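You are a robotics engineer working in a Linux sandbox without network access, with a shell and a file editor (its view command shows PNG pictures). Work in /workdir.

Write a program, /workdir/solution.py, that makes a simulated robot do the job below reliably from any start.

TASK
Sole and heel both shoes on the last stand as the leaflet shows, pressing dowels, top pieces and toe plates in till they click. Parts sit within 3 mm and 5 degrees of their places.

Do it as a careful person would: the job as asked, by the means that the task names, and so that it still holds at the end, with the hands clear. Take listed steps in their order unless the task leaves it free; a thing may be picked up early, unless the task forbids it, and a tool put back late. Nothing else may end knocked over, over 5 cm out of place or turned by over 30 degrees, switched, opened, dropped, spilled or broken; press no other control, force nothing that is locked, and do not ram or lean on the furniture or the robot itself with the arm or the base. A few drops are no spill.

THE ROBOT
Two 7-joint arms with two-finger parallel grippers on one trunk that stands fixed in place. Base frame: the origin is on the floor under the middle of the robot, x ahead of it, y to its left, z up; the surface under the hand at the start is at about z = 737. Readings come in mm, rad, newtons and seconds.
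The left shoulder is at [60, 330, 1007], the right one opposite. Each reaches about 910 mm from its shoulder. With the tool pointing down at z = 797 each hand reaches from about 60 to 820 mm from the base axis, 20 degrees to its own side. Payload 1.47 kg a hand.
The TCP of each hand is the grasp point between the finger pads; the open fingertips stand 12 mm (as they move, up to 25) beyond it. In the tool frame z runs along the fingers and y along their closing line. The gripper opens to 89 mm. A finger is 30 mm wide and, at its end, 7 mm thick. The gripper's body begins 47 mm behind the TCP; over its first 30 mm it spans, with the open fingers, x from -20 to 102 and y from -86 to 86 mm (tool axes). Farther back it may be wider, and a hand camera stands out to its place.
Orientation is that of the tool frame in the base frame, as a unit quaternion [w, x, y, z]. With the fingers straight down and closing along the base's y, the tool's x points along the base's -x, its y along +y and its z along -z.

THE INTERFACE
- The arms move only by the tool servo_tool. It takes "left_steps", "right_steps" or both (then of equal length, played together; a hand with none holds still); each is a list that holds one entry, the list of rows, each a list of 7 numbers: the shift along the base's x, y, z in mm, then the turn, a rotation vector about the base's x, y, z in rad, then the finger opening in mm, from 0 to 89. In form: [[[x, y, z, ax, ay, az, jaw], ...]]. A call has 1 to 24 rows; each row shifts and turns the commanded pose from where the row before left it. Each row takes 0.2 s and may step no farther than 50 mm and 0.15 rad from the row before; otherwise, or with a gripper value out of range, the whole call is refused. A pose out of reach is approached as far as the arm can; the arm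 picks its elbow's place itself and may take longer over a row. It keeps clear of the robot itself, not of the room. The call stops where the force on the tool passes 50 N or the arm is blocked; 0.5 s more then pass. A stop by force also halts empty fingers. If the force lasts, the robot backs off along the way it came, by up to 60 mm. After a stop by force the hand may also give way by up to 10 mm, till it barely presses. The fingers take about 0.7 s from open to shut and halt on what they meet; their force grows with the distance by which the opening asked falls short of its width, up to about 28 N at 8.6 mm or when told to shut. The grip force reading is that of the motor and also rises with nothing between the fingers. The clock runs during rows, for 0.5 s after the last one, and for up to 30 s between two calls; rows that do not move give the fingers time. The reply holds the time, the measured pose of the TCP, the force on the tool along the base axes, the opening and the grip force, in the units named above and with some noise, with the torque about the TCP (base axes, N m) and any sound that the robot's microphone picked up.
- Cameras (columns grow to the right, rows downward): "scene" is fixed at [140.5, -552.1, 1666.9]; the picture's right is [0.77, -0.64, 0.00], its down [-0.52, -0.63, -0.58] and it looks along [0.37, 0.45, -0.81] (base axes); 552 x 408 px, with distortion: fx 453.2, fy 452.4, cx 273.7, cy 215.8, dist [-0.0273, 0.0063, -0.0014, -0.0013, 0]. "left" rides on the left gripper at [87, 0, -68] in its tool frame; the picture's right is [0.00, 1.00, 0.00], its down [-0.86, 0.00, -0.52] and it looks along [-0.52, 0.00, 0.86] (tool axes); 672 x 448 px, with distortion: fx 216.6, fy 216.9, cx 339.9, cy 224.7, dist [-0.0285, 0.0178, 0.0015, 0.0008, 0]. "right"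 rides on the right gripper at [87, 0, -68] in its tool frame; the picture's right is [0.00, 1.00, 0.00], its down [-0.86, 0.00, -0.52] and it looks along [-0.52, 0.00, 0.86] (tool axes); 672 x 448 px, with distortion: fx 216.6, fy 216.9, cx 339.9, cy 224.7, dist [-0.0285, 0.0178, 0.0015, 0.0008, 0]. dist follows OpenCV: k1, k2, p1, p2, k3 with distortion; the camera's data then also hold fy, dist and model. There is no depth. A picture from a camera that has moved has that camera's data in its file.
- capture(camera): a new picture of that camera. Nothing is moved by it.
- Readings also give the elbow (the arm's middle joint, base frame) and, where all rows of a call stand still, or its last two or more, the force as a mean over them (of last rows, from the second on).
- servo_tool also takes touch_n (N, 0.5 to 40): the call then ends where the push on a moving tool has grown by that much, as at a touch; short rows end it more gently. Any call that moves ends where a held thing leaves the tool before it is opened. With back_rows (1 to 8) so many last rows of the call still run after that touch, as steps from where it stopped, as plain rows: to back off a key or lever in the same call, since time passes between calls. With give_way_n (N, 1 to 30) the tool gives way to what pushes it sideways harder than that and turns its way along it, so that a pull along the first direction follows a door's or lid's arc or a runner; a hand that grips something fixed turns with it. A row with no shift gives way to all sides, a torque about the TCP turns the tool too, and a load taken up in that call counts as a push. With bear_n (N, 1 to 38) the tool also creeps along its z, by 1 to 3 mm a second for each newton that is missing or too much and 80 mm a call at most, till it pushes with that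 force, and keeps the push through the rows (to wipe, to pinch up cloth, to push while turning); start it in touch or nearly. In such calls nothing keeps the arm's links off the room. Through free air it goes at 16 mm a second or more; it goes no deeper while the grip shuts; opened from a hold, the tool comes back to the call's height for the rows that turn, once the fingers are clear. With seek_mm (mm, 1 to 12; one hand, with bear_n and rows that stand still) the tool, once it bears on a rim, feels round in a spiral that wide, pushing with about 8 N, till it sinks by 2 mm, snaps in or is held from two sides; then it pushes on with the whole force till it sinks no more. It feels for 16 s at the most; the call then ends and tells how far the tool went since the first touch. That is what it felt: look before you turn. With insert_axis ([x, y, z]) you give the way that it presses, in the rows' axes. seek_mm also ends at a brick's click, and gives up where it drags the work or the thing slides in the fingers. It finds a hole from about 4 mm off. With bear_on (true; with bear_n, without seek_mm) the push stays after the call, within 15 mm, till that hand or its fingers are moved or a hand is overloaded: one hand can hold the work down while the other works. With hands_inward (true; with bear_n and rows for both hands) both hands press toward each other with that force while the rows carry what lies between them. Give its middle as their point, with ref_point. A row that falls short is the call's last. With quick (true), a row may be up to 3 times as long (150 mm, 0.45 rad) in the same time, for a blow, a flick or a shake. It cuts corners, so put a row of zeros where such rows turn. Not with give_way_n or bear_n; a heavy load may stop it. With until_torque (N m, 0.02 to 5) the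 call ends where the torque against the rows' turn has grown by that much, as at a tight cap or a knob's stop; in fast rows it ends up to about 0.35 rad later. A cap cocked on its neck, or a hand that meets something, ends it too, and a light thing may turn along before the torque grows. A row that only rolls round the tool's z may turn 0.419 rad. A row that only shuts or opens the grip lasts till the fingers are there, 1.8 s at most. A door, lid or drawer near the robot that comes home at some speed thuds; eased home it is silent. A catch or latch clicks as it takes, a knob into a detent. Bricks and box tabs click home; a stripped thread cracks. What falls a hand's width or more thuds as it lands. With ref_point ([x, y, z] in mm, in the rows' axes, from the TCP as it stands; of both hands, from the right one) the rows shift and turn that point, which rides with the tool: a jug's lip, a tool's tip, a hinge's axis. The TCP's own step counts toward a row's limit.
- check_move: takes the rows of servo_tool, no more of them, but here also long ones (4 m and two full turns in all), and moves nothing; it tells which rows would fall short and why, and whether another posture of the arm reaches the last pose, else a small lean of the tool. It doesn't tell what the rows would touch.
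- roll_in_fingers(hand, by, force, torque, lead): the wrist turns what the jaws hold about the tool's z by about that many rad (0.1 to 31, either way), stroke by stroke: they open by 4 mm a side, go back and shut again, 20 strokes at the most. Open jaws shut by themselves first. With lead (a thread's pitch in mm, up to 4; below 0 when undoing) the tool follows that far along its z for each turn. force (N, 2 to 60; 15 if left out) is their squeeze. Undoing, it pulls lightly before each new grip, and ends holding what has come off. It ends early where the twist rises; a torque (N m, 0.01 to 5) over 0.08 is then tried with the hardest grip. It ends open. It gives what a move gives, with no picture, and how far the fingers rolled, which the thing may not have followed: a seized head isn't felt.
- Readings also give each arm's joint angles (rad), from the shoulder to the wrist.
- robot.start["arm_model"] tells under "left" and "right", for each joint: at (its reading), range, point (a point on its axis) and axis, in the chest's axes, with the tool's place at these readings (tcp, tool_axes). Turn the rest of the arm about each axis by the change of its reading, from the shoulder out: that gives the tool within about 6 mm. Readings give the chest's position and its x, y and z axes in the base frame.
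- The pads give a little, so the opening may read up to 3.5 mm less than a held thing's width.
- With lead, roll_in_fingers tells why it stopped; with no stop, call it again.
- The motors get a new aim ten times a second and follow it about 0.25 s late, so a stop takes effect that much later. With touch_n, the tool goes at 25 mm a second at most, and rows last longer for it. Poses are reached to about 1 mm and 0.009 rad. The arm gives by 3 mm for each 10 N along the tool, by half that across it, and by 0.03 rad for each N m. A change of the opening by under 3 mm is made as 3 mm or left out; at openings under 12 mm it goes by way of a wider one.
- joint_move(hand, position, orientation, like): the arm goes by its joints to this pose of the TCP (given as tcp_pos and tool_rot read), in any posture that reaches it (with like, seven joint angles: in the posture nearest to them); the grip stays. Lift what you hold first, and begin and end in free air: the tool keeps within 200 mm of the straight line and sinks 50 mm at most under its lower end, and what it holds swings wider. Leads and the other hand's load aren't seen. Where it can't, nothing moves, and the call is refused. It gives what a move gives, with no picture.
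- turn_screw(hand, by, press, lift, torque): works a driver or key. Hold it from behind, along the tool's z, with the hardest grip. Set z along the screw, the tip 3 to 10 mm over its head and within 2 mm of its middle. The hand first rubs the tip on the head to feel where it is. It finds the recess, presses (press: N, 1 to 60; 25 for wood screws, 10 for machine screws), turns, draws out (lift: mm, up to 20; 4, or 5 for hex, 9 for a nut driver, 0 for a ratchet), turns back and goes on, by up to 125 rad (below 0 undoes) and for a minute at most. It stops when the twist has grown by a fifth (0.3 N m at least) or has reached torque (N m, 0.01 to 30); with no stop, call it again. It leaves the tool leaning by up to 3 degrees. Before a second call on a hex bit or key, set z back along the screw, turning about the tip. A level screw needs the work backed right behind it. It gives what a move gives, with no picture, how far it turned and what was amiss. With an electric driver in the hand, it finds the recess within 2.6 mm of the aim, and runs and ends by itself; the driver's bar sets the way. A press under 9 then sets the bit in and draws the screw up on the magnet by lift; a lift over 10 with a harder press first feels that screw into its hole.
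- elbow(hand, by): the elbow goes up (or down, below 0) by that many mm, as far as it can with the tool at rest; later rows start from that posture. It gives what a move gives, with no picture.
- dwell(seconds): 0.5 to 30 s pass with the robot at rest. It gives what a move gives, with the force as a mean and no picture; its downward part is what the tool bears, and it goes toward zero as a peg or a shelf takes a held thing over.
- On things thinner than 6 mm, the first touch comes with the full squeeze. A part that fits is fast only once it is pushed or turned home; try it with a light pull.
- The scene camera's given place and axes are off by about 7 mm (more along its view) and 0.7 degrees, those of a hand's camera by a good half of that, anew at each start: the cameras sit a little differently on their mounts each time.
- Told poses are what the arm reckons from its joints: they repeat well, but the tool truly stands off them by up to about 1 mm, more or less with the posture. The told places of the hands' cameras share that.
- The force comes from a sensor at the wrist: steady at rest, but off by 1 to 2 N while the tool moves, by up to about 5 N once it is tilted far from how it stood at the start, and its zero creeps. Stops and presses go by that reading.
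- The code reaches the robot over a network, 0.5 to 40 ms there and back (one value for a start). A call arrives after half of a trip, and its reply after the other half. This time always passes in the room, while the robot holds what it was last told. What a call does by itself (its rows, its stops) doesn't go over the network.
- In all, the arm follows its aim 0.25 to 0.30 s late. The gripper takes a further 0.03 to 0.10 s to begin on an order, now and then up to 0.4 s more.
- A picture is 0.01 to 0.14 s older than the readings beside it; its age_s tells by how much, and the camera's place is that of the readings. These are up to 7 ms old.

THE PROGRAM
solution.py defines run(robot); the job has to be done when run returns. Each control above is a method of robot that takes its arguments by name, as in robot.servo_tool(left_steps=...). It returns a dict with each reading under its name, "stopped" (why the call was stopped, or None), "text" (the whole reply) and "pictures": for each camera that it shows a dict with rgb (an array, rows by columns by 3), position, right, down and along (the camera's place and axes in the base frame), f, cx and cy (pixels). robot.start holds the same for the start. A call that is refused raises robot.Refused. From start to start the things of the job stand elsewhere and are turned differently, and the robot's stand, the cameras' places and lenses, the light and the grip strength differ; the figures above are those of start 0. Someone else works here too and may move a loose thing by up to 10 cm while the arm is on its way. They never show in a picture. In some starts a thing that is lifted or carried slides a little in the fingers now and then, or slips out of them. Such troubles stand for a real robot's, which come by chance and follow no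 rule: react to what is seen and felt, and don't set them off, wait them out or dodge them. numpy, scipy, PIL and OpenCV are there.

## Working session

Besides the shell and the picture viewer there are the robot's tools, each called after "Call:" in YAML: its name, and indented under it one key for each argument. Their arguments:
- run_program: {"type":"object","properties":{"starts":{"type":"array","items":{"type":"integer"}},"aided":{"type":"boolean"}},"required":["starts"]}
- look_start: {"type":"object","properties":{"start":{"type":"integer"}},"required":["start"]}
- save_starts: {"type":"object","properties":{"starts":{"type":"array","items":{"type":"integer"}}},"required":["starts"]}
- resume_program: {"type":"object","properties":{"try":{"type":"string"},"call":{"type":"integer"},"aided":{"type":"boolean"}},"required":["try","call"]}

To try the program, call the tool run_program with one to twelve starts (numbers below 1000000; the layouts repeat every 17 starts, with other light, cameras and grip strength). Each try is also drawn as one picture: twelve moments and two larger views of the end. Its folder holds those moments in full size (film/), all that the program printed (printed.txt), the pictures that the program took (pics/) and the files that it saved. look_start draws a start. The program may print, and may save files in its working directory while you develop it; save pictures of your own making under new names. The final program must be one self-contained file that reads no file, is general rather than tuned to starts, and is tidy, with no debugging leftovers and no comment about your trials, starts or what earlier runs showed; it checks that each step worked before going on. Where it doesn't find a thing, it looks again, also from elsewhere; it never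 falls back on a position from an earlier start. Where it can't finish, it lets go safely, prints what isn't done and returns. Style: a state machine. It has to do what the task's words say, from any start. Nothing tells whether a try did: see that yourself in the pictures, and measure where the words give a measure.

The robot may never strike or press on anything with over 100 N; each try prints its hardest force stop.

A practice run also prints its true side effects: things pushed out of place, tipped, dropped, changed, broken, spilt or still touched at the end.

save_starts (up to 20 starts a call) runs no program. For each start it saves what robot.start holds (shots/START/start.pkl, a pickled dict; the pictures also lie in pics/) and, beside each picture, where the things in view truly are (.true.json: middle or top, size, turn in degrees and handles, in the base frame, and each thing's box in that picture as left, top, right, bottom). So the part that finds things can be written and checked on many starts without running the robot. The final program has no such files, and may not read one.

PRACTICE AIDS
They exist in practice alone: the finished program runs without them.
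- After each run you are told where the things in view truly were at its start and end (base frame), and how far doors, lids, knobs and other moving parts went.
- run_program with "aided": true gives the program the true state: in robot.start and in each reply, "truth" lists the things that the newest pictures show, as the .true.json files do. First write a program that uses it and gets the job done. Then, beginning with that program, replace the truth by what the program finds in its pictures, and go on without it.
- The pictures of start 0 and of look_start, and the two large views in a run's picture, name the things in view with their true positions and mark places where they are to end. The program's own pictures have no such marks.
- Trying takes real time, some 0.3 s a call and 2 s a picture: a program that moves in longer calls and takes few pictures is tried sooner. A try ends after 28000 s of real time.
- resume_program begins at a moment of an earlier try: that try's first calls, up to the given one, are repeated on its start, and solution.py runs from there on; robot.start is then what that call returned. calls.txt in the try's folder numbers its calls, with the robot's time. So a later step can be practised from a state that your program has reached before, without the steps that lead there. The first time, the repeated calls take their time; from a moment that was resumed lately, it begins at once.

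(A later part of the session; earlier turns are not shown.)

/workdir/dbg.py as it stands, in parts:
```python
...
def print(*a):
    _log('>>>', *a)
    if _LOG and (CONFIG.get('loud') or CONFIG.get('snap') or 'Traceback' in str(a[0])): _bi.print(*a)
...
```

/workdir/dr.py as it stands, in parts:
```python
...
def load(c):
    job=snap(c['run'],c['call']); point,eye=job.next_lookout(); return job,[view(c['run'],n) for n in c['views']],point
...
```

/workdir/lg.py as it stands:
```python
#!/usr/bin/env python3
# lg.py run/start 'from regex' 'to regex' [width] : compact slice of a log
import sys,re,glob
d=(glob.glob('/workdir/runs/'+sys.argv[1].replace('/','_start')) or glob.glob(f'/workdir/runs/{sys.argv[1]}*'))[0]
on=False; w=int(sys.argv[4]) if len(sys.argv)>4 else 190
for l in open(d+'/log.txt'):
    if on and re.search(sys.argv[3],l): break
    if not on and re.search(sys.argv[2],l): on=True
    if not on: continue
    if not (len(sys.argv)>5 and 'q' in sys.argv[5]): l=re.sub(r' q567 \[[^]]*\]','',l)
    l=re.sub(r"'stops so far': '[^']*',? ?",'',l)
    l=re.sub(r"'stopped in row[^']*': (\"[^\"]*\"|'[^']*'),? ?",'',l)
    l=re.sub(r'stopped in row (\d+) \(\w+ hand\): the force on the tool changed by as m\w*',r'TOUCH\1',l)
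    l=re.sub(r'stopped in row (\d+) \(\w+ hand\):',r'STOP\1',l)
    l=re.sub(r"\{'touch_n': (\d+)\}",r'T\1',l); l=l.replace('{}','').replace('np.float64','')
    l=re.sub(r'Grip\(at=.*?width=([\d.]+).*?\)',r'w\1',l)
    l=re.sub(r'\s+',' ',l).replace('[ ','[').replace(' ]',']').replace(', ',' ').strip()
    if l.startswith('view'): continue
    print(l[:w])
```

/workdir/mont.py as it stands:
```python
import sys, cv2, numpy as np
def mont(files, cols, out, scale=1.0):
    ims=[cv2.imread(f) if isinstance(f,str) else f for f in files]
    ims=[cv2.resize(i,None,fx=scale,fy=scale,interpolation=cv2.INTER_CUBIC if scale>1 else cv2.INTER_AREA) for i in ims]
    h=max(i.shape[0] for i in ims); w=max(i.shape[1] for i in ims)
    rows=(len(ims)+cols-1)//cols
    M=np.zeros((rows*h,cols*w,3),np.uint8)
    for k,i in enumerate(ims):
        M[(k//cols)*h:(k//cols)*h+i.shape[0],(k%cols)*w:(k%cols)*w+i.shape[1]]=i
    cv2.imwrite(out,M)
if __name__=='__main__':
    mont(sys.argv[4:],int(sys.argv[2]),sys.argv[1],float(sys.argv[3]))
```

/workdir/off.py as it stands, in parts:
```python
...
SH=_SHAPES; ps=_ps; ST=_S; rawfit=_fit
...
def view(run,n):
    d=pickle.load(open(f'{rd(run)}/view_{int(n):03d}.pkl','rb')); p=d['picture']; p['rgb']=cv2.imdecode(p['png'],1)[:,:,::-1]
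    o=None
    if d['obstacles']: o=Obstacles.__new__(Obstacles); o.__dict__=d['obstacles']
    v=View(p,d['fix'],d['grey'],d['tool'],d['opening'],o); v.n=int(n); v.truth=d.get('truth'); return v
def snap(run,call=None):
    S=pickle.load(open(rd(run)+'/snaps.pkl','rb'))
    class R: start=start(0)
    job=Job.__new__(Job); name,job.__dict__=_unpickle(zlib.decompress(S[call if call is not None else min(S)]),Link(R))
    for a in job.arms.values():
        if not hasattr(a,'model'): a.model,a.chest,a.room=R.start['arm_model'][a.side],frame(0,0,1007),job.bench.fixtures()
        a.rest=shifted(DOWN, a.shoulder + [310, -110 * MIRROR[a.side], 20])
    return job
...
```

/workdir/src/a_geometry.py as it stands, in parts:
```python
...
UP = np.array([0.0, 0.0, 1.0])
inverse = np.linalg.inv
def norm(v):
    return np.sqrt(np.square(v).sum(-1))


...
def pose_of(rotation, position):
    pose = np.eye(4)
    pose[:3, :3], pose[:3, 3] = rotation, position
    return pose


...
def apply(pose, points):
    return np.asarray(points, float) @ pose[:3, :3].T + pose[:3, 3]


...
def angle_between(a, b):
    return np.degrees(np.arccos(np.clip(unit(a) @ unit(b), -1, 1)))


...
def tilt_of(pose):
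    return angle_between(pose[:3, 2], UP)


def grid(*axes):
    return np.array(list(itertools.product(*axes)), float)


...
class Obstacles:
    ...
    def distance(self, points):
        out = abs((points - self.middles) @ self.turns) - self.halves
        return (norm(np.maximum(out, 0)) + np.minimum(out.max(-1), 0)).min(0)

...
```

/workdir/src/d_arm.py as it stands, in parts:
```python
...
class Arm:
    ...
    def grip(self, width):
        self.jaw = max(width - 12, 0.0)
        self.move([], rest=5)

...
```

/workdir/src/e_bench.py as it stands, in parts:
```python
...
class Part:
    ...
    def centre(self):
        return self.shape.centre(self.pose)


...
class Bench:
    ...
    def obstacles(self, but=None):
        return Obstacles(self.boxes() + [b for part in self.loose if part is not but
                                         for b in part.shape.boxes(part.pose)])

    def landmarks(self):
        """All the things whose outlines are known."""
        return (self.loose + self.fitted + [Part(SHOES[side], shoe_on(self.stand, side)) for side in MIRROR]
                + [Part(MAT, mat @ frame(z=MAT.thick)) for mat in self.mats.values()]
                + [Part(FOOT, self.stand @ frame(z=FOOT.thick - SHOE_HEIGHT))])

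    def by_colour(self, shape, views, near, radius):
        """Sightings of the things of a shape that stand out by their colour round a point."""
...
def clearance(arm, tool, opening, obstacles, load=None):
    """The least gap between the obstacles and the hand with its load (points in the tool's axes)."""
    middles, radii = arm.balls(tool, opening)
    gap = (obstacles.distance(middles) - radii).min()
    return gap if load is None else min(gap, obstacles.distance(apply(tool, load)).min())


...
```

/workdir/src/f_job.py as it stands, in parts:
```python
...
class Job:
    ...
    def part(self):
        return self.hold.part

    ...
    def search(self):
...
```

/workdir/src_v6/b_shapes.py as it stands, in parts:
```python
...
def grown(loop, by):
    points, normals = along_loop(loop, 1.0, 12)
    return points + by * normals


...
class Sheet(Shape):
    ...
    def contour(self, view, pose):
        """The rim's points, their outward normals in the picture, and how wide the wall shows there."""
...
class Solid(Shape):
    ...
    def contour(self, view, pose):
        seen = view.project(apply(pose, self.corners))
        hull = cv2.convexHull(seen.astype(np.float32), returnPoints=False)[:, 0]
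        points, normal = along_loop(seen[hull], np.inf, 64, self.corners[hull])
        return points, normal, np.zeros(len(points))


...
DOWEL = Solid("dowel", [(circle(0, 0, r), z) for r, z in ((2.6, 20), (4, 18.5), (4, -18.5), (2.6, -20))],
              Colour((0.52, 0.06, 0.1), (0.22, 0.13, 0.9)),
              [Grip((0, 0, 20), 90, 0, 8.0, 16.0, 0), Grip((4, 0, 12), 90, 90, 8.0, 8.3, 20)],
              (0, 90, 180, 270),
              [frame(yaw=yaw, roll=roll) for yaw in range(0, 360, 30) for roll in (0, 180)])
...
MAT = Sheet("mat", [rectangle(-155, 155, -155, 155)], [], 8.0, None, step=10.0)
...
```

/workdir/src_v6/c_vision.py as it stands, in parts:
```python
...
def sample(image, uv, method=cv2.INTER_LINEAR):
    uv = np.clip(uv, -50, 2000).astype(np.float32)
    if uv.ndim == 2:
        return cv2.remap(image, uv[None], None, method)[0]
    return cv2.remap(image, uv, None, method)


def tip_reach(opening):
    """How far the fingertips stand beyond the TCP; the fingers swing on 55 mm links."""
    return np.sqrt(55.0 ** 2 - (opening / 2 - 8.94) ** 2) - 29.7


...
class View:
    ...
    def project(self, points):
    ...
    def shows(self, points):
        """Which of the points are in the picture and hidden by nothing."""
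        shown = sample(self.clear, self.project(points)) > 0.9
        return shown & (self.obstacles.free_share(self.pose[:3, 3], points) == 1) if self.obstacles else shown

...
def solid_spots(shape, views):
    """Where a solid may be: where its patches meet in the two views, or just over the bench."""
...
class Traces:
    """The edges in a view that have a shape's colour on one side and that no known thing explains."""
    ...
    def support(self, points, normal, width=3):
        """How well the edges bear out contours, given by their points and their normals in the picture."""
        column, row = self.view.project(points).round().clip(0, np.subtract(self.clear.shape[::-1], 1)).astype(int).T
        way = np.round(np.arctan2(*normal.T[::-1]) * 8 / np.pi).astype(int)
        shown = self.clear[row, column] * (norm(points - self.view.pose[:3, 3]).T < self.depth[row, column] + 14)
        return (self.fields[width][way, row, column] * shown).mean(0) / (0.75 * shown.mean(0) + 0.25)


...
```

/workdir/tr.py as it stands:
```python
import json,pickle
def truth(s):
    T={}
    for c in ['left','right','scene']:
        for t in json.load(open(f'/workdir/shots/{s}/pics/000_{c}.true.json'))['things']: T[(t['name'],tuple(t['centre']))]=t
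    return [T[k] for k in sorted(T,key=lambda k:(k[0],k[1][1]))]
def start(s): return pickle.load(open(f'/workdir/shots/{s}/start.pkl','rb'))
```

```bash
cd /workdir && cat > ap.py <<'E'
from off import *
import re,builtins as _bi
KEY={'dark lift':'dark','pale lift':'pale','cork filler':'cork'}
def approaches(pat='038_*'):
    for d in sorted(glob.glob('runs/'+pat)):
        run=d[5:]; F=pickle.load(open(d+'/fits.pkl','rb')); L=open(d+'/log.txt').read().split('\n== ')
        call=None
        for i,b in enumerate(L):
            if b.startswith('plan'): call=int(re.search(r'call (\d+)',b)[1])
            if not b.startswith('approach'): continue
            ns=[int(x) for x in re.findall(r'view (\d+)',b)]
            fs=[f for f in F if ns and ns[0] in f[1]]
            if not fs: continue
            out=re.findall(r'Setback: (.*)',b+(L[i+1] if L[i+1].startswith('grasp') else ''))
            yield run,call,ns,SH[fs[0][0]],[f[2] for f in fs],(out[0][-14:] if out else 'ok'),re.search(r'cost (\d+) w([\d]+)',b).groups()
def truth_of(v,shape,c):
    T=[t for t in v.truth or [] if KEY.get(shape.name,shape.name) in t['name']]
    return min(T,key=lambda t:norm(np.array(t['centre'])-c),default=None)
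if __name__=='__main__':
    for run,call,ns,shape,poses,out,cw in approaches():
        v=view(run,ns[-1]); c=shape.centre(poses[-1]); t=truth_of(v,shape,c)
        if out=='ok' or not t or 'get there' in out: continue
        job=snap(run,call); S=inverse(job.bench.stand)
        _bi.print(run[9:],call,ns,shape.name[:5],*cw,apply(S,t['centre']).round().astype(int),'t',t['tilt'],'err',*[str((shape.centre(p)-t['centre']).round().astype(int))+f't{tilt_of(p):.0f}' for p in (poses[0],poses[-1])],out)
E
python3 ap.py | sed -E 's/ +/ /g; s/\[ /[/g'
```

```text
0 112 [27, 28, 29] shank 214 65 [73 -122 -121] t 180 err [0 0 -2]t0 [0 0 -3]t0 round the part
0 131 [32, 33, 34] shank 248 66 [73 -122 -121] t 180 err [0 0 -3]t0 [0 0 -4]t0 round the part
0 427 [81, 82] dowel 130 8 [30 -59 8] t 1 err [102 193 -121]t89 [102 193 -122]t90 t where it was
0 478 [92, 93] dowel 116 8 [0 61 9] t 1 err [75 190 -125]t58 [72 187 -122]t69 rip has missed
0 512 [102, 103] dowel 120 8 [0 61 9] t 1 err [73 188 -125]t54 [74 190 -126]t56 t where it was
0 522 [106, 107] dowel 143 8 [0 61 9] t 1 err [74 188 -124]t59 [72 186 -121]t69 rip has missed
0 544 [114, 115] dowel 188 8 [0 61 9] t 1 err [67 185 -118]t90 [66 185 -119]t88 round the part
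0 550 [116, 117] dowel 220 8 [0 61 9] t 1 err [69 184 -120]t88 [69 184 -117]t88 rip has missed
0 563 [120, 121] dowel 197 8 [0 61 9] t 1 err [66 185 -119]t90 [67 185 -119]t88 round the part
0 569 [122, 123] dowel 217 8 [0 61 9] t 1 err [69 186 -119]t88 [70 184 -117]t84 rip has missed
0 861 [182] toe p 75 39 [240 -445 -118] t 49 err [-1 -1 12]t65 [-1 -1 12]t65 t where it was
12 96 [25, 26] shank 131 65 [71 -123 -122] t 0 err [-1 -1 0]t0 [-3 -5 3]t0 rip has missed
12 115 [29, 30] shank 174 66 [38 -117 -122] t 0 err [-1 -1 0]t0 [-1 -1 0]t0 round the part
12 122 [31, 32] shank 162 65 [38 -117 -122] t 0 err [-1 -1 0]t2 [-1 -1 0]t0 round the part
12 240 [43, 44] cork 220 51 [167 96 -122] t 180 err [-1 -1 3]t180 [0 0 4]t180 rip has missed
12 254 [47, 48, 49] cork 258 51 [221 12 -122] t 180 err [-49 86 2]t180 [-49 86 1]t180 round the part
12 546 [101, 102] dowel 137 8 [164 59 15] t 90 err [0 0 0]t88 [0 1 2]t90 rip has missed
12 559 [105, 106] dowel 147 8 [164 59 15] t 90 err [1 -2 1]t84 [1 2 4]t81 rip has missed
12 613 [117, 118] dowel 69 39 [169 61 15] t 90 err [0 0 0]t91 [0 0 1]t94 rip has missed
12 630 [121, 122] dowel 125 40 [171 61 15] t 90 err [-1 0 -1]t91 [0 0 1]t93 rip has missed
12 676 [129, 130] dowel 107 40 [168 64 15] t 90 err [1 -1 0]t89 [0 0 0]t84 round the part
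12 682 [131, 132] dowel 132 8 [168 64 15] t 90 err [-1 0 -1]t84 [-1 -1 0]t88 round the part
12 688 [133] sole 73 54 [142 153 -102] t 29 err [-22 33 7]t0 [-22 33 7]t0 t where it was
12 695 [136, 137] sole 185 54 [142 153 -102] t 29 err [1 0 0]t29 [5 -1 -12]t0 t where it was
12 1316 [233, 234] top p 61 64 [-6 -176 -107] t 15 err [-1 -1 -2]t1 [0 -1 1]t0 round the part
12 1439 [250, 251] toe p 108 40 [118 -510 -117] t 59 err [-5 3 3]t56 [-6 2 3]t53 round the part
12 1447 [252, 253] toe p 138 38 [118 -510 -117] t 59 err [-5 1 3]t57 [-6 3 3]t53 round the part
12 1453 [254] toe p 110 39 [118 -510 -117] t 59 err [-5 2 3]t55 [-5 2 3]t55 t where it was
14 431 [84, 85] dowel 196 8 [58 -311 -111] t 90 err [0 0 0]t90 [-1 0 0]t90 round the part
14 438 [86, 87] dowel 179 8 [59 -315 -111] t 90 err [-4 3 -2]t90 [-1 0 0]t88 round the part
14 447 [88, 89] dowel 232 8 [59 -315 -111] t 90 err [-6 3 -2]t89 [-1 -1 1]t87 rip has missed
14 460 [92, 93] dowel 247 8 [59 -314 -111] t 90 err [-8 3 -2]t90 [-9 3 -3]t90 t where it was
14 469 [96, 97] dowel 307 8 [59 -314 -111] t 90 err [-1 0 -1]t90 [-1 0 1]t89 round the part
14 475 [98, 99] dowel 235 8 [59 -314 -111] t 90 err [-6 2 -2]t89 [-1 -1 1]t87 rip has missed
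14 498 [104, 105] dowel 170 8 [59 -314 -111] t 90 err [-1 0 1]t90 [0 0 1]t91 round the part
14 505 [106, 107] dowel 174 8 [59 -314 -111] t 90 err [0 0 0]t89 [-1 0 0]t89 round the part
14 511 [108, 109] dowel 312 8 [59 -314 -111] t 90 err [-2 0 -2]t90 [-1 0 1]t88 rip has missed
2 115 [27, 28] shank 148 14 [161 61 17] t 0 err [-1 1 1]t168 [-1 1 2]t170 rip has missed
2 152 [35, 36] shank 59 14 [118 58 15] t 11 err [0 1 -1]t11 [-1 1 1]t0 rip has missed
3 130 [31, 32] shank 53 14 [122 186 -99] t 0 err [0 -1 -1]t1 [0 -1 -1]t0 rip has missed
3 389 [85, 86] dowel 158 8 [-11 -128 -114] t 111 err [-2 -2 0]t68 [-1 -1 0]t68 rip has missed
3 505 [104] dowel 139 8 [0 60 7] t 178 err [161 22 10]t90 [161 22 10]t90 t where it was
3 1067 [201] toe p 117 20 [1 -573 -116] t 180 err [152 691 4]t1 [152 691 4]t1 t where it was
3 1111 [220] toe p 190 40 [1 -573 -116] t 180 err [4 5 -4]t180 [4 5 -4]t180 t where it was
3 1141 [231] toe p 217 40 [1 -573 -116] t 180 err [2 2 -7]t180 [2 2 -7]t180 t where it was
3 1171 [242, 243] toe p 225 40 [1 -573 -116] t 180 err [0 2 -8]t180 [0 0 -4]t180 rip has missed
5 183 [43, 44] cork 155 52 [145 -262 -99] t 180 err [1 1 4]t180 [1 1 4]t180 rip has missed
5 288 [62] dowel 91 8 [0 -61 6] t 2 err [250 502 -101]t0 [250 502 -101]t0 t where it was
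5 360 [83] dowel 93 8 [0 -61 6] t 2 err [204 509 -100]t0 [204 509 -100]t0 t where it was
5 474 [101] dowel 209 8 [1 60 6] t 2 err [6 20 -115]t89 [6 20 -115]t89 t where it was
5 555 [104] dowel 209 8 [1 60 6] t 2 err [7 20 -115]t89 [7 20 -115]t89 t where it was
5 618 [107, 108] dowel 144 8 [1 60 6] t 2 err [5 16 -116]t85 [6 21 -115]t89 rip has missed
5 726 [112, 113] dowel 143 8 [7 81 -108] t 90 err [0 -5 -3]t89 [0 0 -1]t88 rip has missed
5 913 [119, 120] dowel 151 8 [7 81 -108] t 90 err [1 1 -1]t90 [0 1 0]t90 rip has missed
5 1032 [123] dowel 163 8 [7 81 -108] t 90 err [0 -6 -2]t89 [0 -6 -2]t89 t where it was
5 1087 [126] dowel 134 8 [7 81 -108] t 90 err [0 -3 -2]t89 [0 -3 -2]t89 t where it was
5 1164 [127] sole 99 54 [293 181 -104] t 6 err [1 -3 -1]t6 [1 -3 -1]t6 t where it was
5 1487 [183] dark 77 64 [145 319 -104] t 0 err [-2 -11 1]t0 [-2 -11 1]t0 t where it was
7 381 [76, 77, 78] dowel 175 8 [1 60 9] t 180 err [45 35 -117]t90 [45 34 -117]t86 round the part
7 391 [79, 80] dowel 178 8 [1 60 9] t 180 err [46 34 -116]t86 [45 35 -116]t89 round the part
7 398 [81, 82, 83] dowel 168 8 [1 60 9] t 180 err [45 34 -117]t90 [45 34 -117]t86 round the part
7 407 [84, 85] dowel 177 8 [1 60 9] t 180 err [46 34 -117]t86 [45 35 -115]t89 round the part
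7 414 [86, 87] dowel 98 8 [1 60 9] t 180 err [46 35 -116]t89 [45 36 -116]t91 rip has missed
9 245 [55] dowel 54 8 [37 -159 -81] t 0 err [3 -2 0]t1 [3 -2 0]t1 t where it was
```

```bash
cd /workdir && cat > gl.sh <<'E'
#!/bin/bash
# gl.sh run/start call : the plan and the grasp that follow a plan call
./lg.py $1 "== plan .* call $2 " "== recover|== carry" 400 | grep -v "^==\|^>>> HOLD\|^fit\|elbow\|tight" | sed -E 's/ put \[.*//; s/ E-?[0-9]+\/[0-9]+\/[0-9]+//; s/\{.*//' | awk '/^plan/{print} {a[NR]=$0} END{for(i=NR-'${3:-4}';i<=NR;i++) print a[i]}' | cut -c1-150
E
chmod +x gl.sh; for a in "3 130" "2 152" "5 726" "5 913" "14 431" "14 447" "14 498" "7 381" "7 414" "0 112" "12 115"; do set -- $a; echo "--$a"; ./gl.sh 038/$1 $2 3; done
```

```text
--3 130
plan left cost 53 w14.5 (False 180 0 0) pick [500.58 210.23 796.42] yaw 94.7 tilt 180.0
#134 t279 l 7 [-59.75 41.13 -38.14] j28 -> [500.0 211.1 812.4] F [0.2 -0.3 -0.1] o 27.4 g 0.0
#136 t281 l 6 [-0.28 -0.37 -18.18] j28 T5 -> [499.9 211.1 796.3] F [0.0 -0.2 0.5] o 27.4 g 0.0 TOUCH6
#137 t283 l 5 [0. 0. 0.] j2 -> [500.8 211.0 798.2] F [-0.1 -0.6 4.0] o 0.0 g 22.0
>>> Setback: the grip has missed
--2 152
plan left cost 59 w14.5 (False 180 0 0) pick [509.98 15.71 904.95] yaw -23.6 tilt 168.6
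#160 t369 l 3 [0.03 0.05 -1.33] j28 T5 -> [509.1 17.4 907.0] F [-4.8 2.9 10.1] o 28.1 g 0.6
#161 t370 l 3 [0.03 0.05 -1.27] j28 T5 -> [509.3 17.6 907.0] F [-5.0 3.6 11.5] o 28.1 g 1.2
#162 t373 l 5 [0. 0. 0.] j2 -> [510.8 16.7 908.3] F [-0.8 2.1 10.7] o 0.0 g 21.8
>>> Setback: the grip has missed
--5 726
plan right cost 143 w8.0 (False 180 16 0) pick [472.94 92.76 767.57] yaw 39.7 tilt 146.2
#775 t1481 r 7 [75.71 -24.69 -9.88] j21 -> [468.6 99.2 784.9] F [-0.6 0.1 0.6] o 20.9 g 0.0
#777 t1482 r 5 [1.85 -6.22 -15.7] j21 T5 -> [470.5 94.4 773.1] F [-0.2 0.2 1.2] o 20.9 g 0.0 TOUCH5
#778 t1484 r 5 [0. 0. 0.] j0 -> [470.5 94.5 773.1] F [-0.5 0.0 0.6] o 0.0 g 22.9
>>> Setback: the grip has missed
--5 913
plan right cost 151 w8.0 (False 0 -16 0) pick [473.98 91.64 768.15] yaw -139.2 tilt 149.1
#962 t1729 r 7 [43.56 -56.72 -15.88] j21 -> [470.9 103.1 788.2] F [-0.4 -0.2 0.1] o 21.1 g 0.1
#964 t1731 r 6 [2.81 -10.26 -18.6] j21 T5 -> [473.7 94.4 772.5] F [-0.2 -0.4 1.2] o 20.9 g 0.2 TOUCH6
#965 t1733 r 5 [0. 0. 0.] j0 -> [473.7 94.4 772.5] F [-0.5 -0.3 0.4] o 0.0 g 22.9
>>> Setback: the grip has missed
--14 431
plan right cost 196 w8.0 (False 0 -24 0) pick [513.73 -274.53 765.69] yaw 6.8 tilt 145.0
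#435 t902 r 7 [66.68 -24.79 -35.31] j14 -> [508.8 -285.7 783.4] F [0.4 -0.2 -0.4] o 14.1 g 0.1
#437 t904 r 6 [5.62 11.17 -17.12] j14 T5 -> [513.2 -278.5 771.6] F [0.0 -1.1 0.4] o 14.1 g 0.2 TOUCH5
#438 t905 r 3 [0. 0. 10.] j14 -> [513.3 -278.0 782.2] F [0.8 0.2 -0.4] o 14.1 g 0.0
>>> Setback: the fingers do not get round the part
--14 447
plan right cost 232 w8.0 (False 180 32 0) pick [529.88 -274.69 766.65] yaw 32.9 tilt 140.1
#450 t980 r 7 [-5.2 79.14 -22.13] j14 T10 -> [538.8 -276.0 781.4] F [0.9 -0.2 -0.3] o 14.1 g 0.0
#452 t982 r 5 [-8.57 -0.63 -14.11] j14 T5 -> [532.1 -277.6 771.8] F [0.8 0.3 0.9] o 13.7 g 0.1 TOUCH5
#453 t984 r 5 [0. 0. 0.] j0 -> [532.2 -277.7 772.1] F [1.2 -0.6 0.7] o 0.0 g 21.5
>>> Setback: the grip has missed
--14 498
plan right cost 170 w8.0 (False 0 -24 0) pick [518.78 -277.56 766.47] yaw -148.1 tilt 143.1
#502 t1231 r 13 [-38.76 -60.32 -39.09] j14 -> [530.1 -284.5 783.9] F [0.3 -0.5 0.0] o 13.7 g 0.0
#504 t1233 r 7 [-11.1 6.91 -17.71] j14 T5 -> [520.1 -277.5 771.4] F [0.3 -0.7 1.3] o 13.7 g 0.0 TOUCH7
#505 t1234 r 3 [0. 0. 10.] j14 -> [520.4 -277.5 781.3] F [0.7 -0.4 -0.1] o 13.7 g 0.0
>>> Setback: the fingers do not get round the part
--7 381
plan right cost 175 w8.0 (False 180 32 0) pick [391.48 122.26 773.85] yaw 168.1 tilt 136.4
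#388 t814 r 1 [0. 0. 0.] j21 -> [386.3 134.5 789.5] F [1.5 0.6 -1.0] o 20.4 g 0.1
#390 t816 r 7 [7.09 -15.06 -14.72] j21 T5 -> [391.9 122.3 779.8] F [0.7 0.9 -0.8] o 20.4 g 0.1 TOUCH7
#391 t817 r 3 [0. 0. 10.] j21 -> [392.0 122.3 789.9] F [1.3 0.4 -1.1] o 20.4 g 0.0
>>> Setback: the fingers do not get round the part
--7 414
plan left cost 98 w8.0 (False 0 -16 0) pick [378.39 127.31 774.82] yaw -21.8 tilt 147.1
#438 t1059 l 7 [-1.67 -11.29 -19.19] j21 T5 -> [378.4 129.0 774.4] F [0.6 -0.1 -0.5] o 20.4 g 0.2
#439 t1060 l 3 [0.05 -0.03 -0.49] j21 T5 -> [378.6 128.9 773.8] F [0.1 -0.6 0.4] o 20.4 g 0.1
#440 t1062 l 5 [0. 0. 0.] j0 -> [378.7 129.2 774.3] F [1.0 0.6 1.6] o 0.0 g 20.3
>>> Setback: the grip has missed
--0 112
plan left cost 214 w65.99615687607547 (False 0 0 0) pick [461.81 -80.13 757.94] yaw -94.9 tilt 159.4
#122 t294 l 18 [15.83 10.56 -118.87] j79 T10 -> [463.4 -86.1 776.0] F [0.0 -0.1 -0.5] o 78.8 g 0.1
#124 t296 l 6 [0.06 6.76 -19.36] j79 T5 -> [463.0 -80.5 764.2] F [0.3 -0.8 1.2] o 78.8 g 1.0 TOUCH5
#125 t297 l 3 [0. 0. 10.] j79 -> [463.0 -79.2 774.0] F [0.3 0.1 -0.7] o 78.8 g 0.2
>>> Setback: the fingers do not get round the part
--12 115
plan right cost 174 w66.01060815720052 (False 0 0 0) pick [410.68 -231.5 760.43] yaw -93.3 tilt 151.4
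#119 t294 r 7 [55.75 18.12 -43.19] j79 -> [409.2 -242.2 777.5] F [-1.1 -0.1 0.1] o 78.7 g 0.2
#121 t296 r 6 [0.72 11.28 -16.8] j79 T5 -> [410.0 -233.0 766.3] F [-1.5 -1.8 1.3] o 79.2 g 0.5 TOUCH5
#122 t297 r 3 [0. 0. 10.] j79 -> [409.0 -231.6 776.1] F [-0.7 -0.1 -0.1] o 78.7 g 0.0
>>> Setback: the fingers do not get round the part
```

```bash
cd /workdir && cat > t54.py <<'E'
from ap import *
for d in sorted(glob.glob('runs/038_*')):
    run=d[5:]; L=open(d+'/log.txt').read().split('\n== ')
    for i,b in enumerate(L):
        if not b.startswith('grasp'): continue
        m=[l for l in b.split('\n') if "'touch_n': 5" in l]
        if not m or 'changed by' not in m[-1]: continue
        call=int(re.search(r'call (\d+)',b)[1]); job=snap(run,call); h=job.hold; T=h.pick@h.tool
        if 180-tilt_of(T)<14 and 'Setback' not in b: continue
        p=np.array(eval(re.search(r'-> (\[[^]]*\])',m[-1])[1])); A=pose_of(T[:3,:3],p); o=h.opening
        C=apply(A,grid((-15,15),(-o/2-7,-o/2,o/2,o/2+7),(tip_reach(o),)))
        ob=job.bench.obstacles(h.part); out=re.findall('Setback: (.*)',b)
        _bi.print(run[9:],call,h.part.shape.name[:5],f'w{h.grip.width:.0f}/{o:.0f} tilt {180-tilt_of(T):.0f} roll {90-angle_between(T[:3,1],UP):.0f} high {p[2]-T[2,3]:.1f} ball {clearance(h.arm,A,o,ob):.1f} corner {ob.distance(C).min():.1f} plan {clearance(h.arm,T,o,ob):.1f}',out[0][-8:] if out else 'ok')
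E
python3 t54.py
```

```text
Traceback (most recent call last):
  File "/workdir/t54.py", line 13, in <module>
    _bi.print(run[9:],call,h.part.shape.name[:5],f'w{h.grip.width:.0f}/{o:.0f} tilt {180-tilt_of(T):.0f} roll {90-angle_between(T[:3,1],UP):.0f} high {p[2]-T[2,3]:.1f} ball {clearance(h.arm,A,o,ob):.1f} corner {ob.distance(C).min():.1f} plan {clearance(h.arm,T,o,ob):.1f}',out[0][-8:] if out else 'ok')
    ^^^
NameError: name '_bi' is not defined
```

```bash
cd /workdir && echo "import builtins; say=builtins.print" >> off.py && sed -i 's/_bi\.print/say/' t54.py && python3 t54.py | cut -c1-110
```

```text
0 123 shank w66/79 tilt 21 roll 0 high 7.5 ball -0.6 corner 4.0 plan -1.7 the part
0 138 shank w67/80 tilt 28 roll -3 high 13.3 ball -0.6 corner 1.6 plan -4.0 the part
0 439 dowel w8/21 tilt 39 roll 8 high 1.2 ball 2.3 corner 1.3 plan 1.0 ok
0 548 dowel w8/14 tilt 41 roll -30 high 5.6 ball 1.6 corner 0.5 plan -3.9 the part
0 555 dowel w8/14 tilt 47 roll 30 high 4.3 ball 1.9 corner 0.7 plan -2.4 s missed
0 567 dowel w8/14 tilt 40 roll -27 high 5.1 ball 1.6 corner 0.8 plan -3.2 the part
0 575 dowel w8/14 tilt 48 roll 27 high 3.2 ball 2.1 corner 1.0 plan -1.1 s missed
12 120 shank w66/79 tilt 27 roll -1 high 5.2 ball 3.5 corner 5.5 plan -0.4 the part
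12 126 shank w66/79 tilt 30 roll 0 high 4.1 ball 2.1 corner 4.2 plan -1.8 the part
12 133 shank w66/79 tilt 39 roll -0 high 2.9 ball 2.5 corner 1.6 plan -0.4 ok
12 271 cork  w52/65 tilt 29 roll -3 high 17.6 ball -0.3 corner 13.1 plan -4.3 the part
12 551 dowel w8/14 tilt 14 roll 11 high 3.5 ball -0.9 corner 0.6 plan -4.2 s missed
12 618 dowel w40/53 tilt 4 roll 3 high 2.2 ball -0.1 corner -0.2 plan -2.4 s missed
12 680 dowel w40/53 tilt 6 roll 6 high 4.5 ball -0.1 corner -0.3 plan -4.6 the part
12 686 dowel w8/14 tilt 16 roll -15 high 6.3 ball -0.3 corner -0.8 plan -5.9 the part
12 1334 top p w64/77 tilt 2 roll -1 high 9.1 ball -20.0 corner 17.6 plan -22.0 the part
12 1445 toe p w40/53 tilt 13 roll -12 high 5.2 ball -0.2 corner -0.6 plan -5.4 the part
12 1451 toe p w38/51 tilt 6 roll 1 high 8.6 ball 3.4 corner 3.4 plan -1.9 the part
14 436 dowel w8/14 tilt 35 roll -26 high 5.0 ball -0.3 corner -0.3 plan -3.0 the part
14 445 dowel w8/14 tilt 35 roll -28 high 5.2 ball 1.5 corner 0.8 plan -3.4 the part
14 451 dowel w8/14 tilt 41 roll -30 high 4.4 ball 2.2 corner 1.1 plan -2.2 s missed
14 473 dowel w8/14 tilt 40 roll 27 high 4.8 ball 1.9 corner 1.1 plan -2.6 the part
14 481 dowel w8/14 tilt 40 roll -30 high 4.2 ball 1.9 corner 0.8 plan -2.3 s missed
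14 503 dowel w8/14 tilt 37 roll 29 high 5.2 ball 1.8 corner 0.8 plan -3.3 the part
14 509 dowel w8/14 tilt 37 roll 29 high 5.4 ball 1.8 corner 0.8 plan -3.6 the part
14 515 dowel w8/14 tilt 41 roll 29 high 4.3 ball 1.4 corner 0.8 plan -2.5 s missed
2 486 dowel w8/21 tilt 33 roll -4 high 3.5 ball 1.2 corner 0.4 plan -2.3 ok
3 135 shank w14/28 tilt 2 roll 2 high 2.0 ball 0.2 corner 0.1 plan -1.8 s missed
3 401 dowel w8/21 tilt 27 roll -26 high 3.9 ball 1.0 corner 0.4 plan -2.8 s missed
5 649 dowel w8/21 tilt 39 roll 26 high 5.0 ball 3.4 corner 3.2 plan -0.1 s missed
5 776 dowel w8/21 tilt 34 roll 31 high 4.0 ball 3.1 corner 5.0 plan -0.9 s missed
5 963 dowel w8/21 tilt 30 roll -26 high 3.1 ball 2.2 corner 5.3 plan 0.6 s missed
7 389 dowel w8/21 tilt 39 roll -30 high 5.0 ball 3.9 corner 3.5 plan -0.6 the part
7 396 dowel w8/21 tilt 54 roll 30 high 5.1 ball 4.4 corner 3.9 plan -1.9 the part
7 405 dowel w8/21 tilt 39 roll -29 high 5.0 ball 3.3 corner 3.2 plan -0.8 the part
7 412 dowel w8/21 tilt 54 roll 30 high 4.8 ball 4.4 corner 3.8 plan -1.7 the part
7 468 dowel w8/21 tilt 34 roll -9 high 4.2 ball 1.0 corner -0.0 plan -3.3 ok
9 401 dowel w8/21 tilt 32 roll 4 high 1.1 ball 1.4 corner 0.5 plan 0.3 ok
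9 937 top p w54/66 tilt 48 roll -0 high 1.3 ball 2.1 corner 1.4 plan 0.8 ok
9 1087 toe p w40/53 tilt 40 roll 0 high 0.5 ball 1.5 corner 0.7 plan 1.1 ok
9 1113 toe p w40/53 tilt 47 roll 0 high 2.6 ball -1.7 corner 0.6 plan -2.9 ok
```

```bash
cd /workdir && ./lg.py 038/5 'plan .* call 288 ' 'plan .* call 360 ' 150 | grep -v "^#\|== find\|== rec" | head -24; python3 off.py 2 0.8 038/5:62 63 83 84
```

```text
== plan [5] dowel right call 288 real 733
== approach [5] dowel right call 296 real 762
plan left cost 91 w8.0 (False 0 0 0) pick [700.15 421.61 789.98] yaw 2.6 tilt 180.0 put [485.17 -77.94 897.59] yaw -0.1 tilt 180.0
>>> HOLD l 91 8 (0 0 0 0)
fit dowel v[62] q0.20 s0.64 [704.63 423. 760.7] yaw 2.8 tilt 0.1 d [4.48 1.38 -0.19] [-0.07 0.11 0.22]
>>> Setback: the dowel is not where it was
== search [5] dowel right call 298 real 765
locate dowel v[63 64] 9.7s
TRUTH
== search [5] dowel right call 302 real 781
locate dowel v[65 66] 12.2s
TRUTH
== search [5] dowel right call 306 real 800
locate dowel v[67 68] 4.0s
TRUTH
== search [5] dowel right call 310 real 810
locate dowel v[69 70] 8.9s
TRUTH [656. 442. 760.] t0
== search [5] dowel right call 317 real 829
locate dowel v[71 72] 8.0s
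TRUTH
== search [5] dowel right call 321 real 845
locate dowel v[73 74] 3.8s
TRUTH
```

View /workdir/v/a.png

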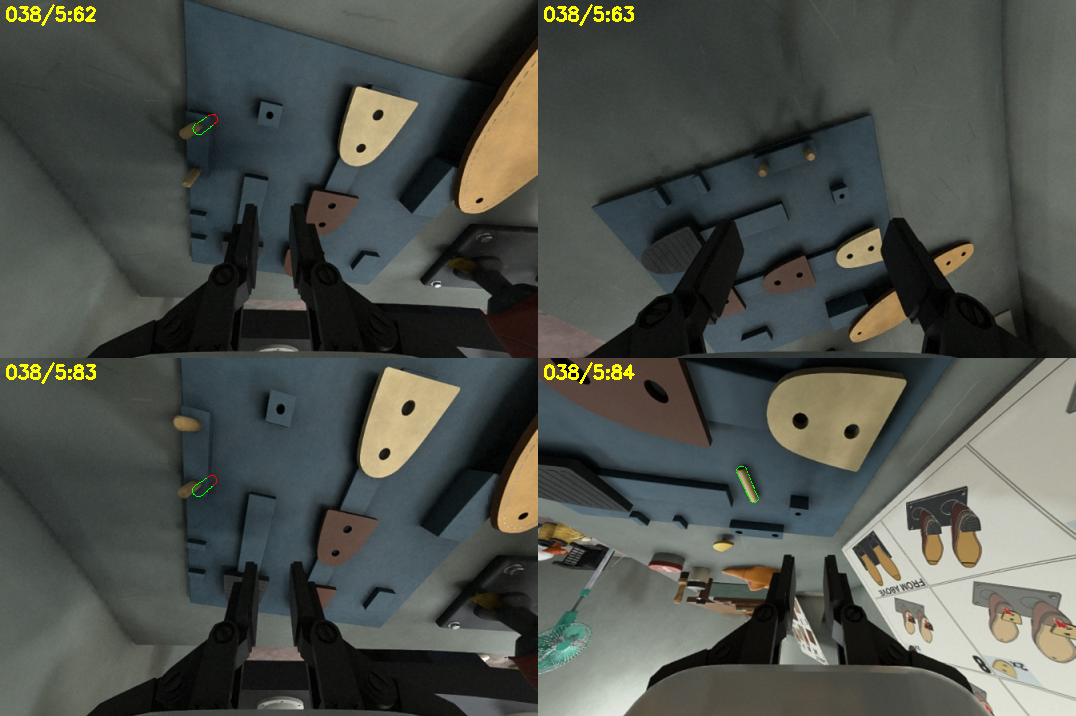

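```bash
cd /workdir && cat > t55.py <<'E'
from off import *
job=snap('038/5',298); b=job.bench; V=[view('038/5',n) for n in (63,64)]
ST['quiet']=1
near=np.array([700,421,b.level+12.]); ob=b.obstacles()
for v in V: v.obstacles=ob
T=[Traces(DOWEL,v,b.landmarks(),ob) for v in V]
say([s.round() for s in solid_spots(DOWEL,V)])
for s in b.by_colour(DOWEL,V,near,200):
    cs=[DOWEL.contour(v,s.pose) for v in V]
    if s.quality>0.5: say(ps(s.pose),round(s.quality,2),round(s.seen,2),[round(t.support(apply(s.pose,p),n),2) for t,(p,n,_) in zip(T,cs)])
for d in sorted(glob.glob('runs/03[48]_*')):
    run=d[5:]; S=pickle.load(open(d+'/snaps.pkl','rb')); c=[k for k in sorted(S) if k>70][0]; job=snap(run,c); b=job.bench; o=[]
    for n in range(3,16):
        v=view(run,n); v.obstacles=b.obstacles()
        for nm,P in [('m',apply(m,np.c_[grown(MAT.loops[0],-12)[::10],np.full(124,8)])) for m in b.mats.values()]+[('f',apply(b.stand,grid((0,50,100),np.arange(-90,91,10),(-114.5,))))]:
            s=v.shows(P)
            if s.mean()>0.5: o.append((nm,np.median(sample(v.tone,v.project(P[s])),0)))
    say(run,*[f'{k} {np.min([t for n,t in o if n==k],0)} {np.max([t for n,t in o if n==k],0)}' for k in 'mf' if any(n==k for n,t in o)])
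E
python3 t55.py
```

```text
[array([701., 433., 773.]), array([656., 441., 772.]), array([701., 430., 759.]), array([701., 431., 767.]), array([652., 439., 759.]), array([654., 440., 767.]), array([837., 167., 743.]), array([831., 180., 751.]), array([700., 446., 735.]), array([700., 443., 743.]), array([646., 456., 735.]), array([648., 453., 743.])]
[700.82 433.84 759.61] yaw 3.0 tilt 0.0 0.76 0.86 [np.float32(0.47), np.float32(0.6)]
[656.34 441.96 759.82] yaw 1.3 tilt 0.0 0.62 0.88 [np.float32(0.38), np.float32(0.61)]
[701.07 430.73 767.71] yaw -1.7 tilt 0.0 0.6 0.84 [np.float32(0.28), np.float32(0.57)]
[656.35 441.96 759.84] yaw 0.0 tilt 0.0 0.62 0.88 [np.float32(0.38), np.float32(0.61)]
034_start17 m [-0.33 -0.01 -0.45] [-0.26  0.03  0.27]
034_start18 m [-0.34 -0.   -0.6 ] [-0.26  0.03  0.07]
034_start22 m [-0.35 -0.01 -0.41] [-0.03  0.03  0.05]
034_start23 m [-0.36 -0.01 -0.46] [-0.26  0.03  0.3 ]
034_start24 m [-0.34 -0.01 -0.49] [-0.26  0.03  0.12]
034_start25 m [-0.35 -0.01 -0.43] [-0.25  0.03  0.21]
034_start27 m [-0.35 -0.01 -0.39] [-0.27  0.03  0.2 ]
034_start28 m [-0.32  0.   -0.49] [-0.24  0.03  0.06]
034_start30 m [-0.33 -0.   -0.56] [-0.26  0.02 -0.06]
034_start31 m [-0.36 -0.02 -0.37] [-0.26  0.03  0.18]
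038_start0 m [-0.36 -0.01 -0.48] [-0.23  0.04  0.14]
038_start12 m [-0.33 -0.02 -0.49] [-0.25  0.02  0.28]
038_start14 m [-0.38 -0.02 -0.36] [-0.11  0.03  0.16]
038_start2 m [-0.32 -0.01 -0.38] [-0.27  0.02  0.28]
038_start3 m [-0.33 -0.01 -0.49] [-0.25  0.03  0.2 ]
038_start5 m [-0.35 -0.02 -0.45] [-0.14  0.03  0.15]
038_start7 m [-0.33 -0.02 -0.51] [-0.23  0.03  0.04]
038_start9 m [-0.34 -0.01 -0.33] [-0.26  0.02  0.24]
```

```bash
cd /workdir && ls runs/038_start5 | grep -v view_ ; cat > t56.py <<'E'
from off import *
for d in sorted(glob.glob('runs/03[5678]_*')):
    run=d[5:]; first={}; o=[]
    for f in sorted(glob.glob(d+'/view_*.pkl')):
        for t in pickle.load(open(f,'rb')).get('truth') or []:
            n=t['name']; c=np.array(t['centre'])
            if n in first and norm(c-first[n])>3 and not any(k in n for k in ('lift','dowel','shank','cork','toe','top','sole')): o.append(f'{n[:14]}@{f[-7:-4]}{(c-first[n])[:2].round()}'); first[n]=c
            first.setdefault(n,c)
    if first: say(run,*o)
say(list(first))
for n in (20,40,50,55,58,60,61,62):
    say(n,[(t['name'],t['centre']) for t in view('038/5',n).truth if 'sole' in t['name']])
E
python3 t56.py | cut -c1-900
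```

```text
calls.txt
film
film.png
fits.pkl
log.txt
pics
printed.txt
snaps.pkl
solution.py
037_start16
038_start0
038_start12
038_start14
038_start2
038_start3
038_start5
038_start7
038_start9
['steel shank', 'cork filler', 'leather sole', 'dark heel lift', 'pale heel lift', 'heel dowel', 'rubber top piece', 'toe plate']
20 [('leather sole', [527.0, -190.0, 759.0]), ('leather sole', [749.0, 155.0, 752.0])]
40 [('leather sole', [527.0, -190.0, 759.0]), ('leather sole', [749.0, 163.0, 752.0])]
50 [('leather sole', [527.0, -190.0, 759.0]), ('leather sole', [749.0, 163.0, 752.0])]
55 [('leather sole', [527.0, -190.0, 759.0]), ('leather sole', [749.0, 163.0, 752.0])]
58 [('leather sole', [527.0, -190.0, 759.0]), ('leather sole', [749.0, 163.0, 752.0])]
60 [('leather sole', [527.0, -190.0, 759.0]), ('leather sole', [749.0, 163.0, 752.0])]
61 [('leather sole', [527.0, -190.0, 759.0]), ('leather sole', [749.0, 163.0, 752.0])]
62 [('leather sole', [527.0, -190.0, 759.0]), ('leather sole', [749.0, 163.0, 752.0])]
```

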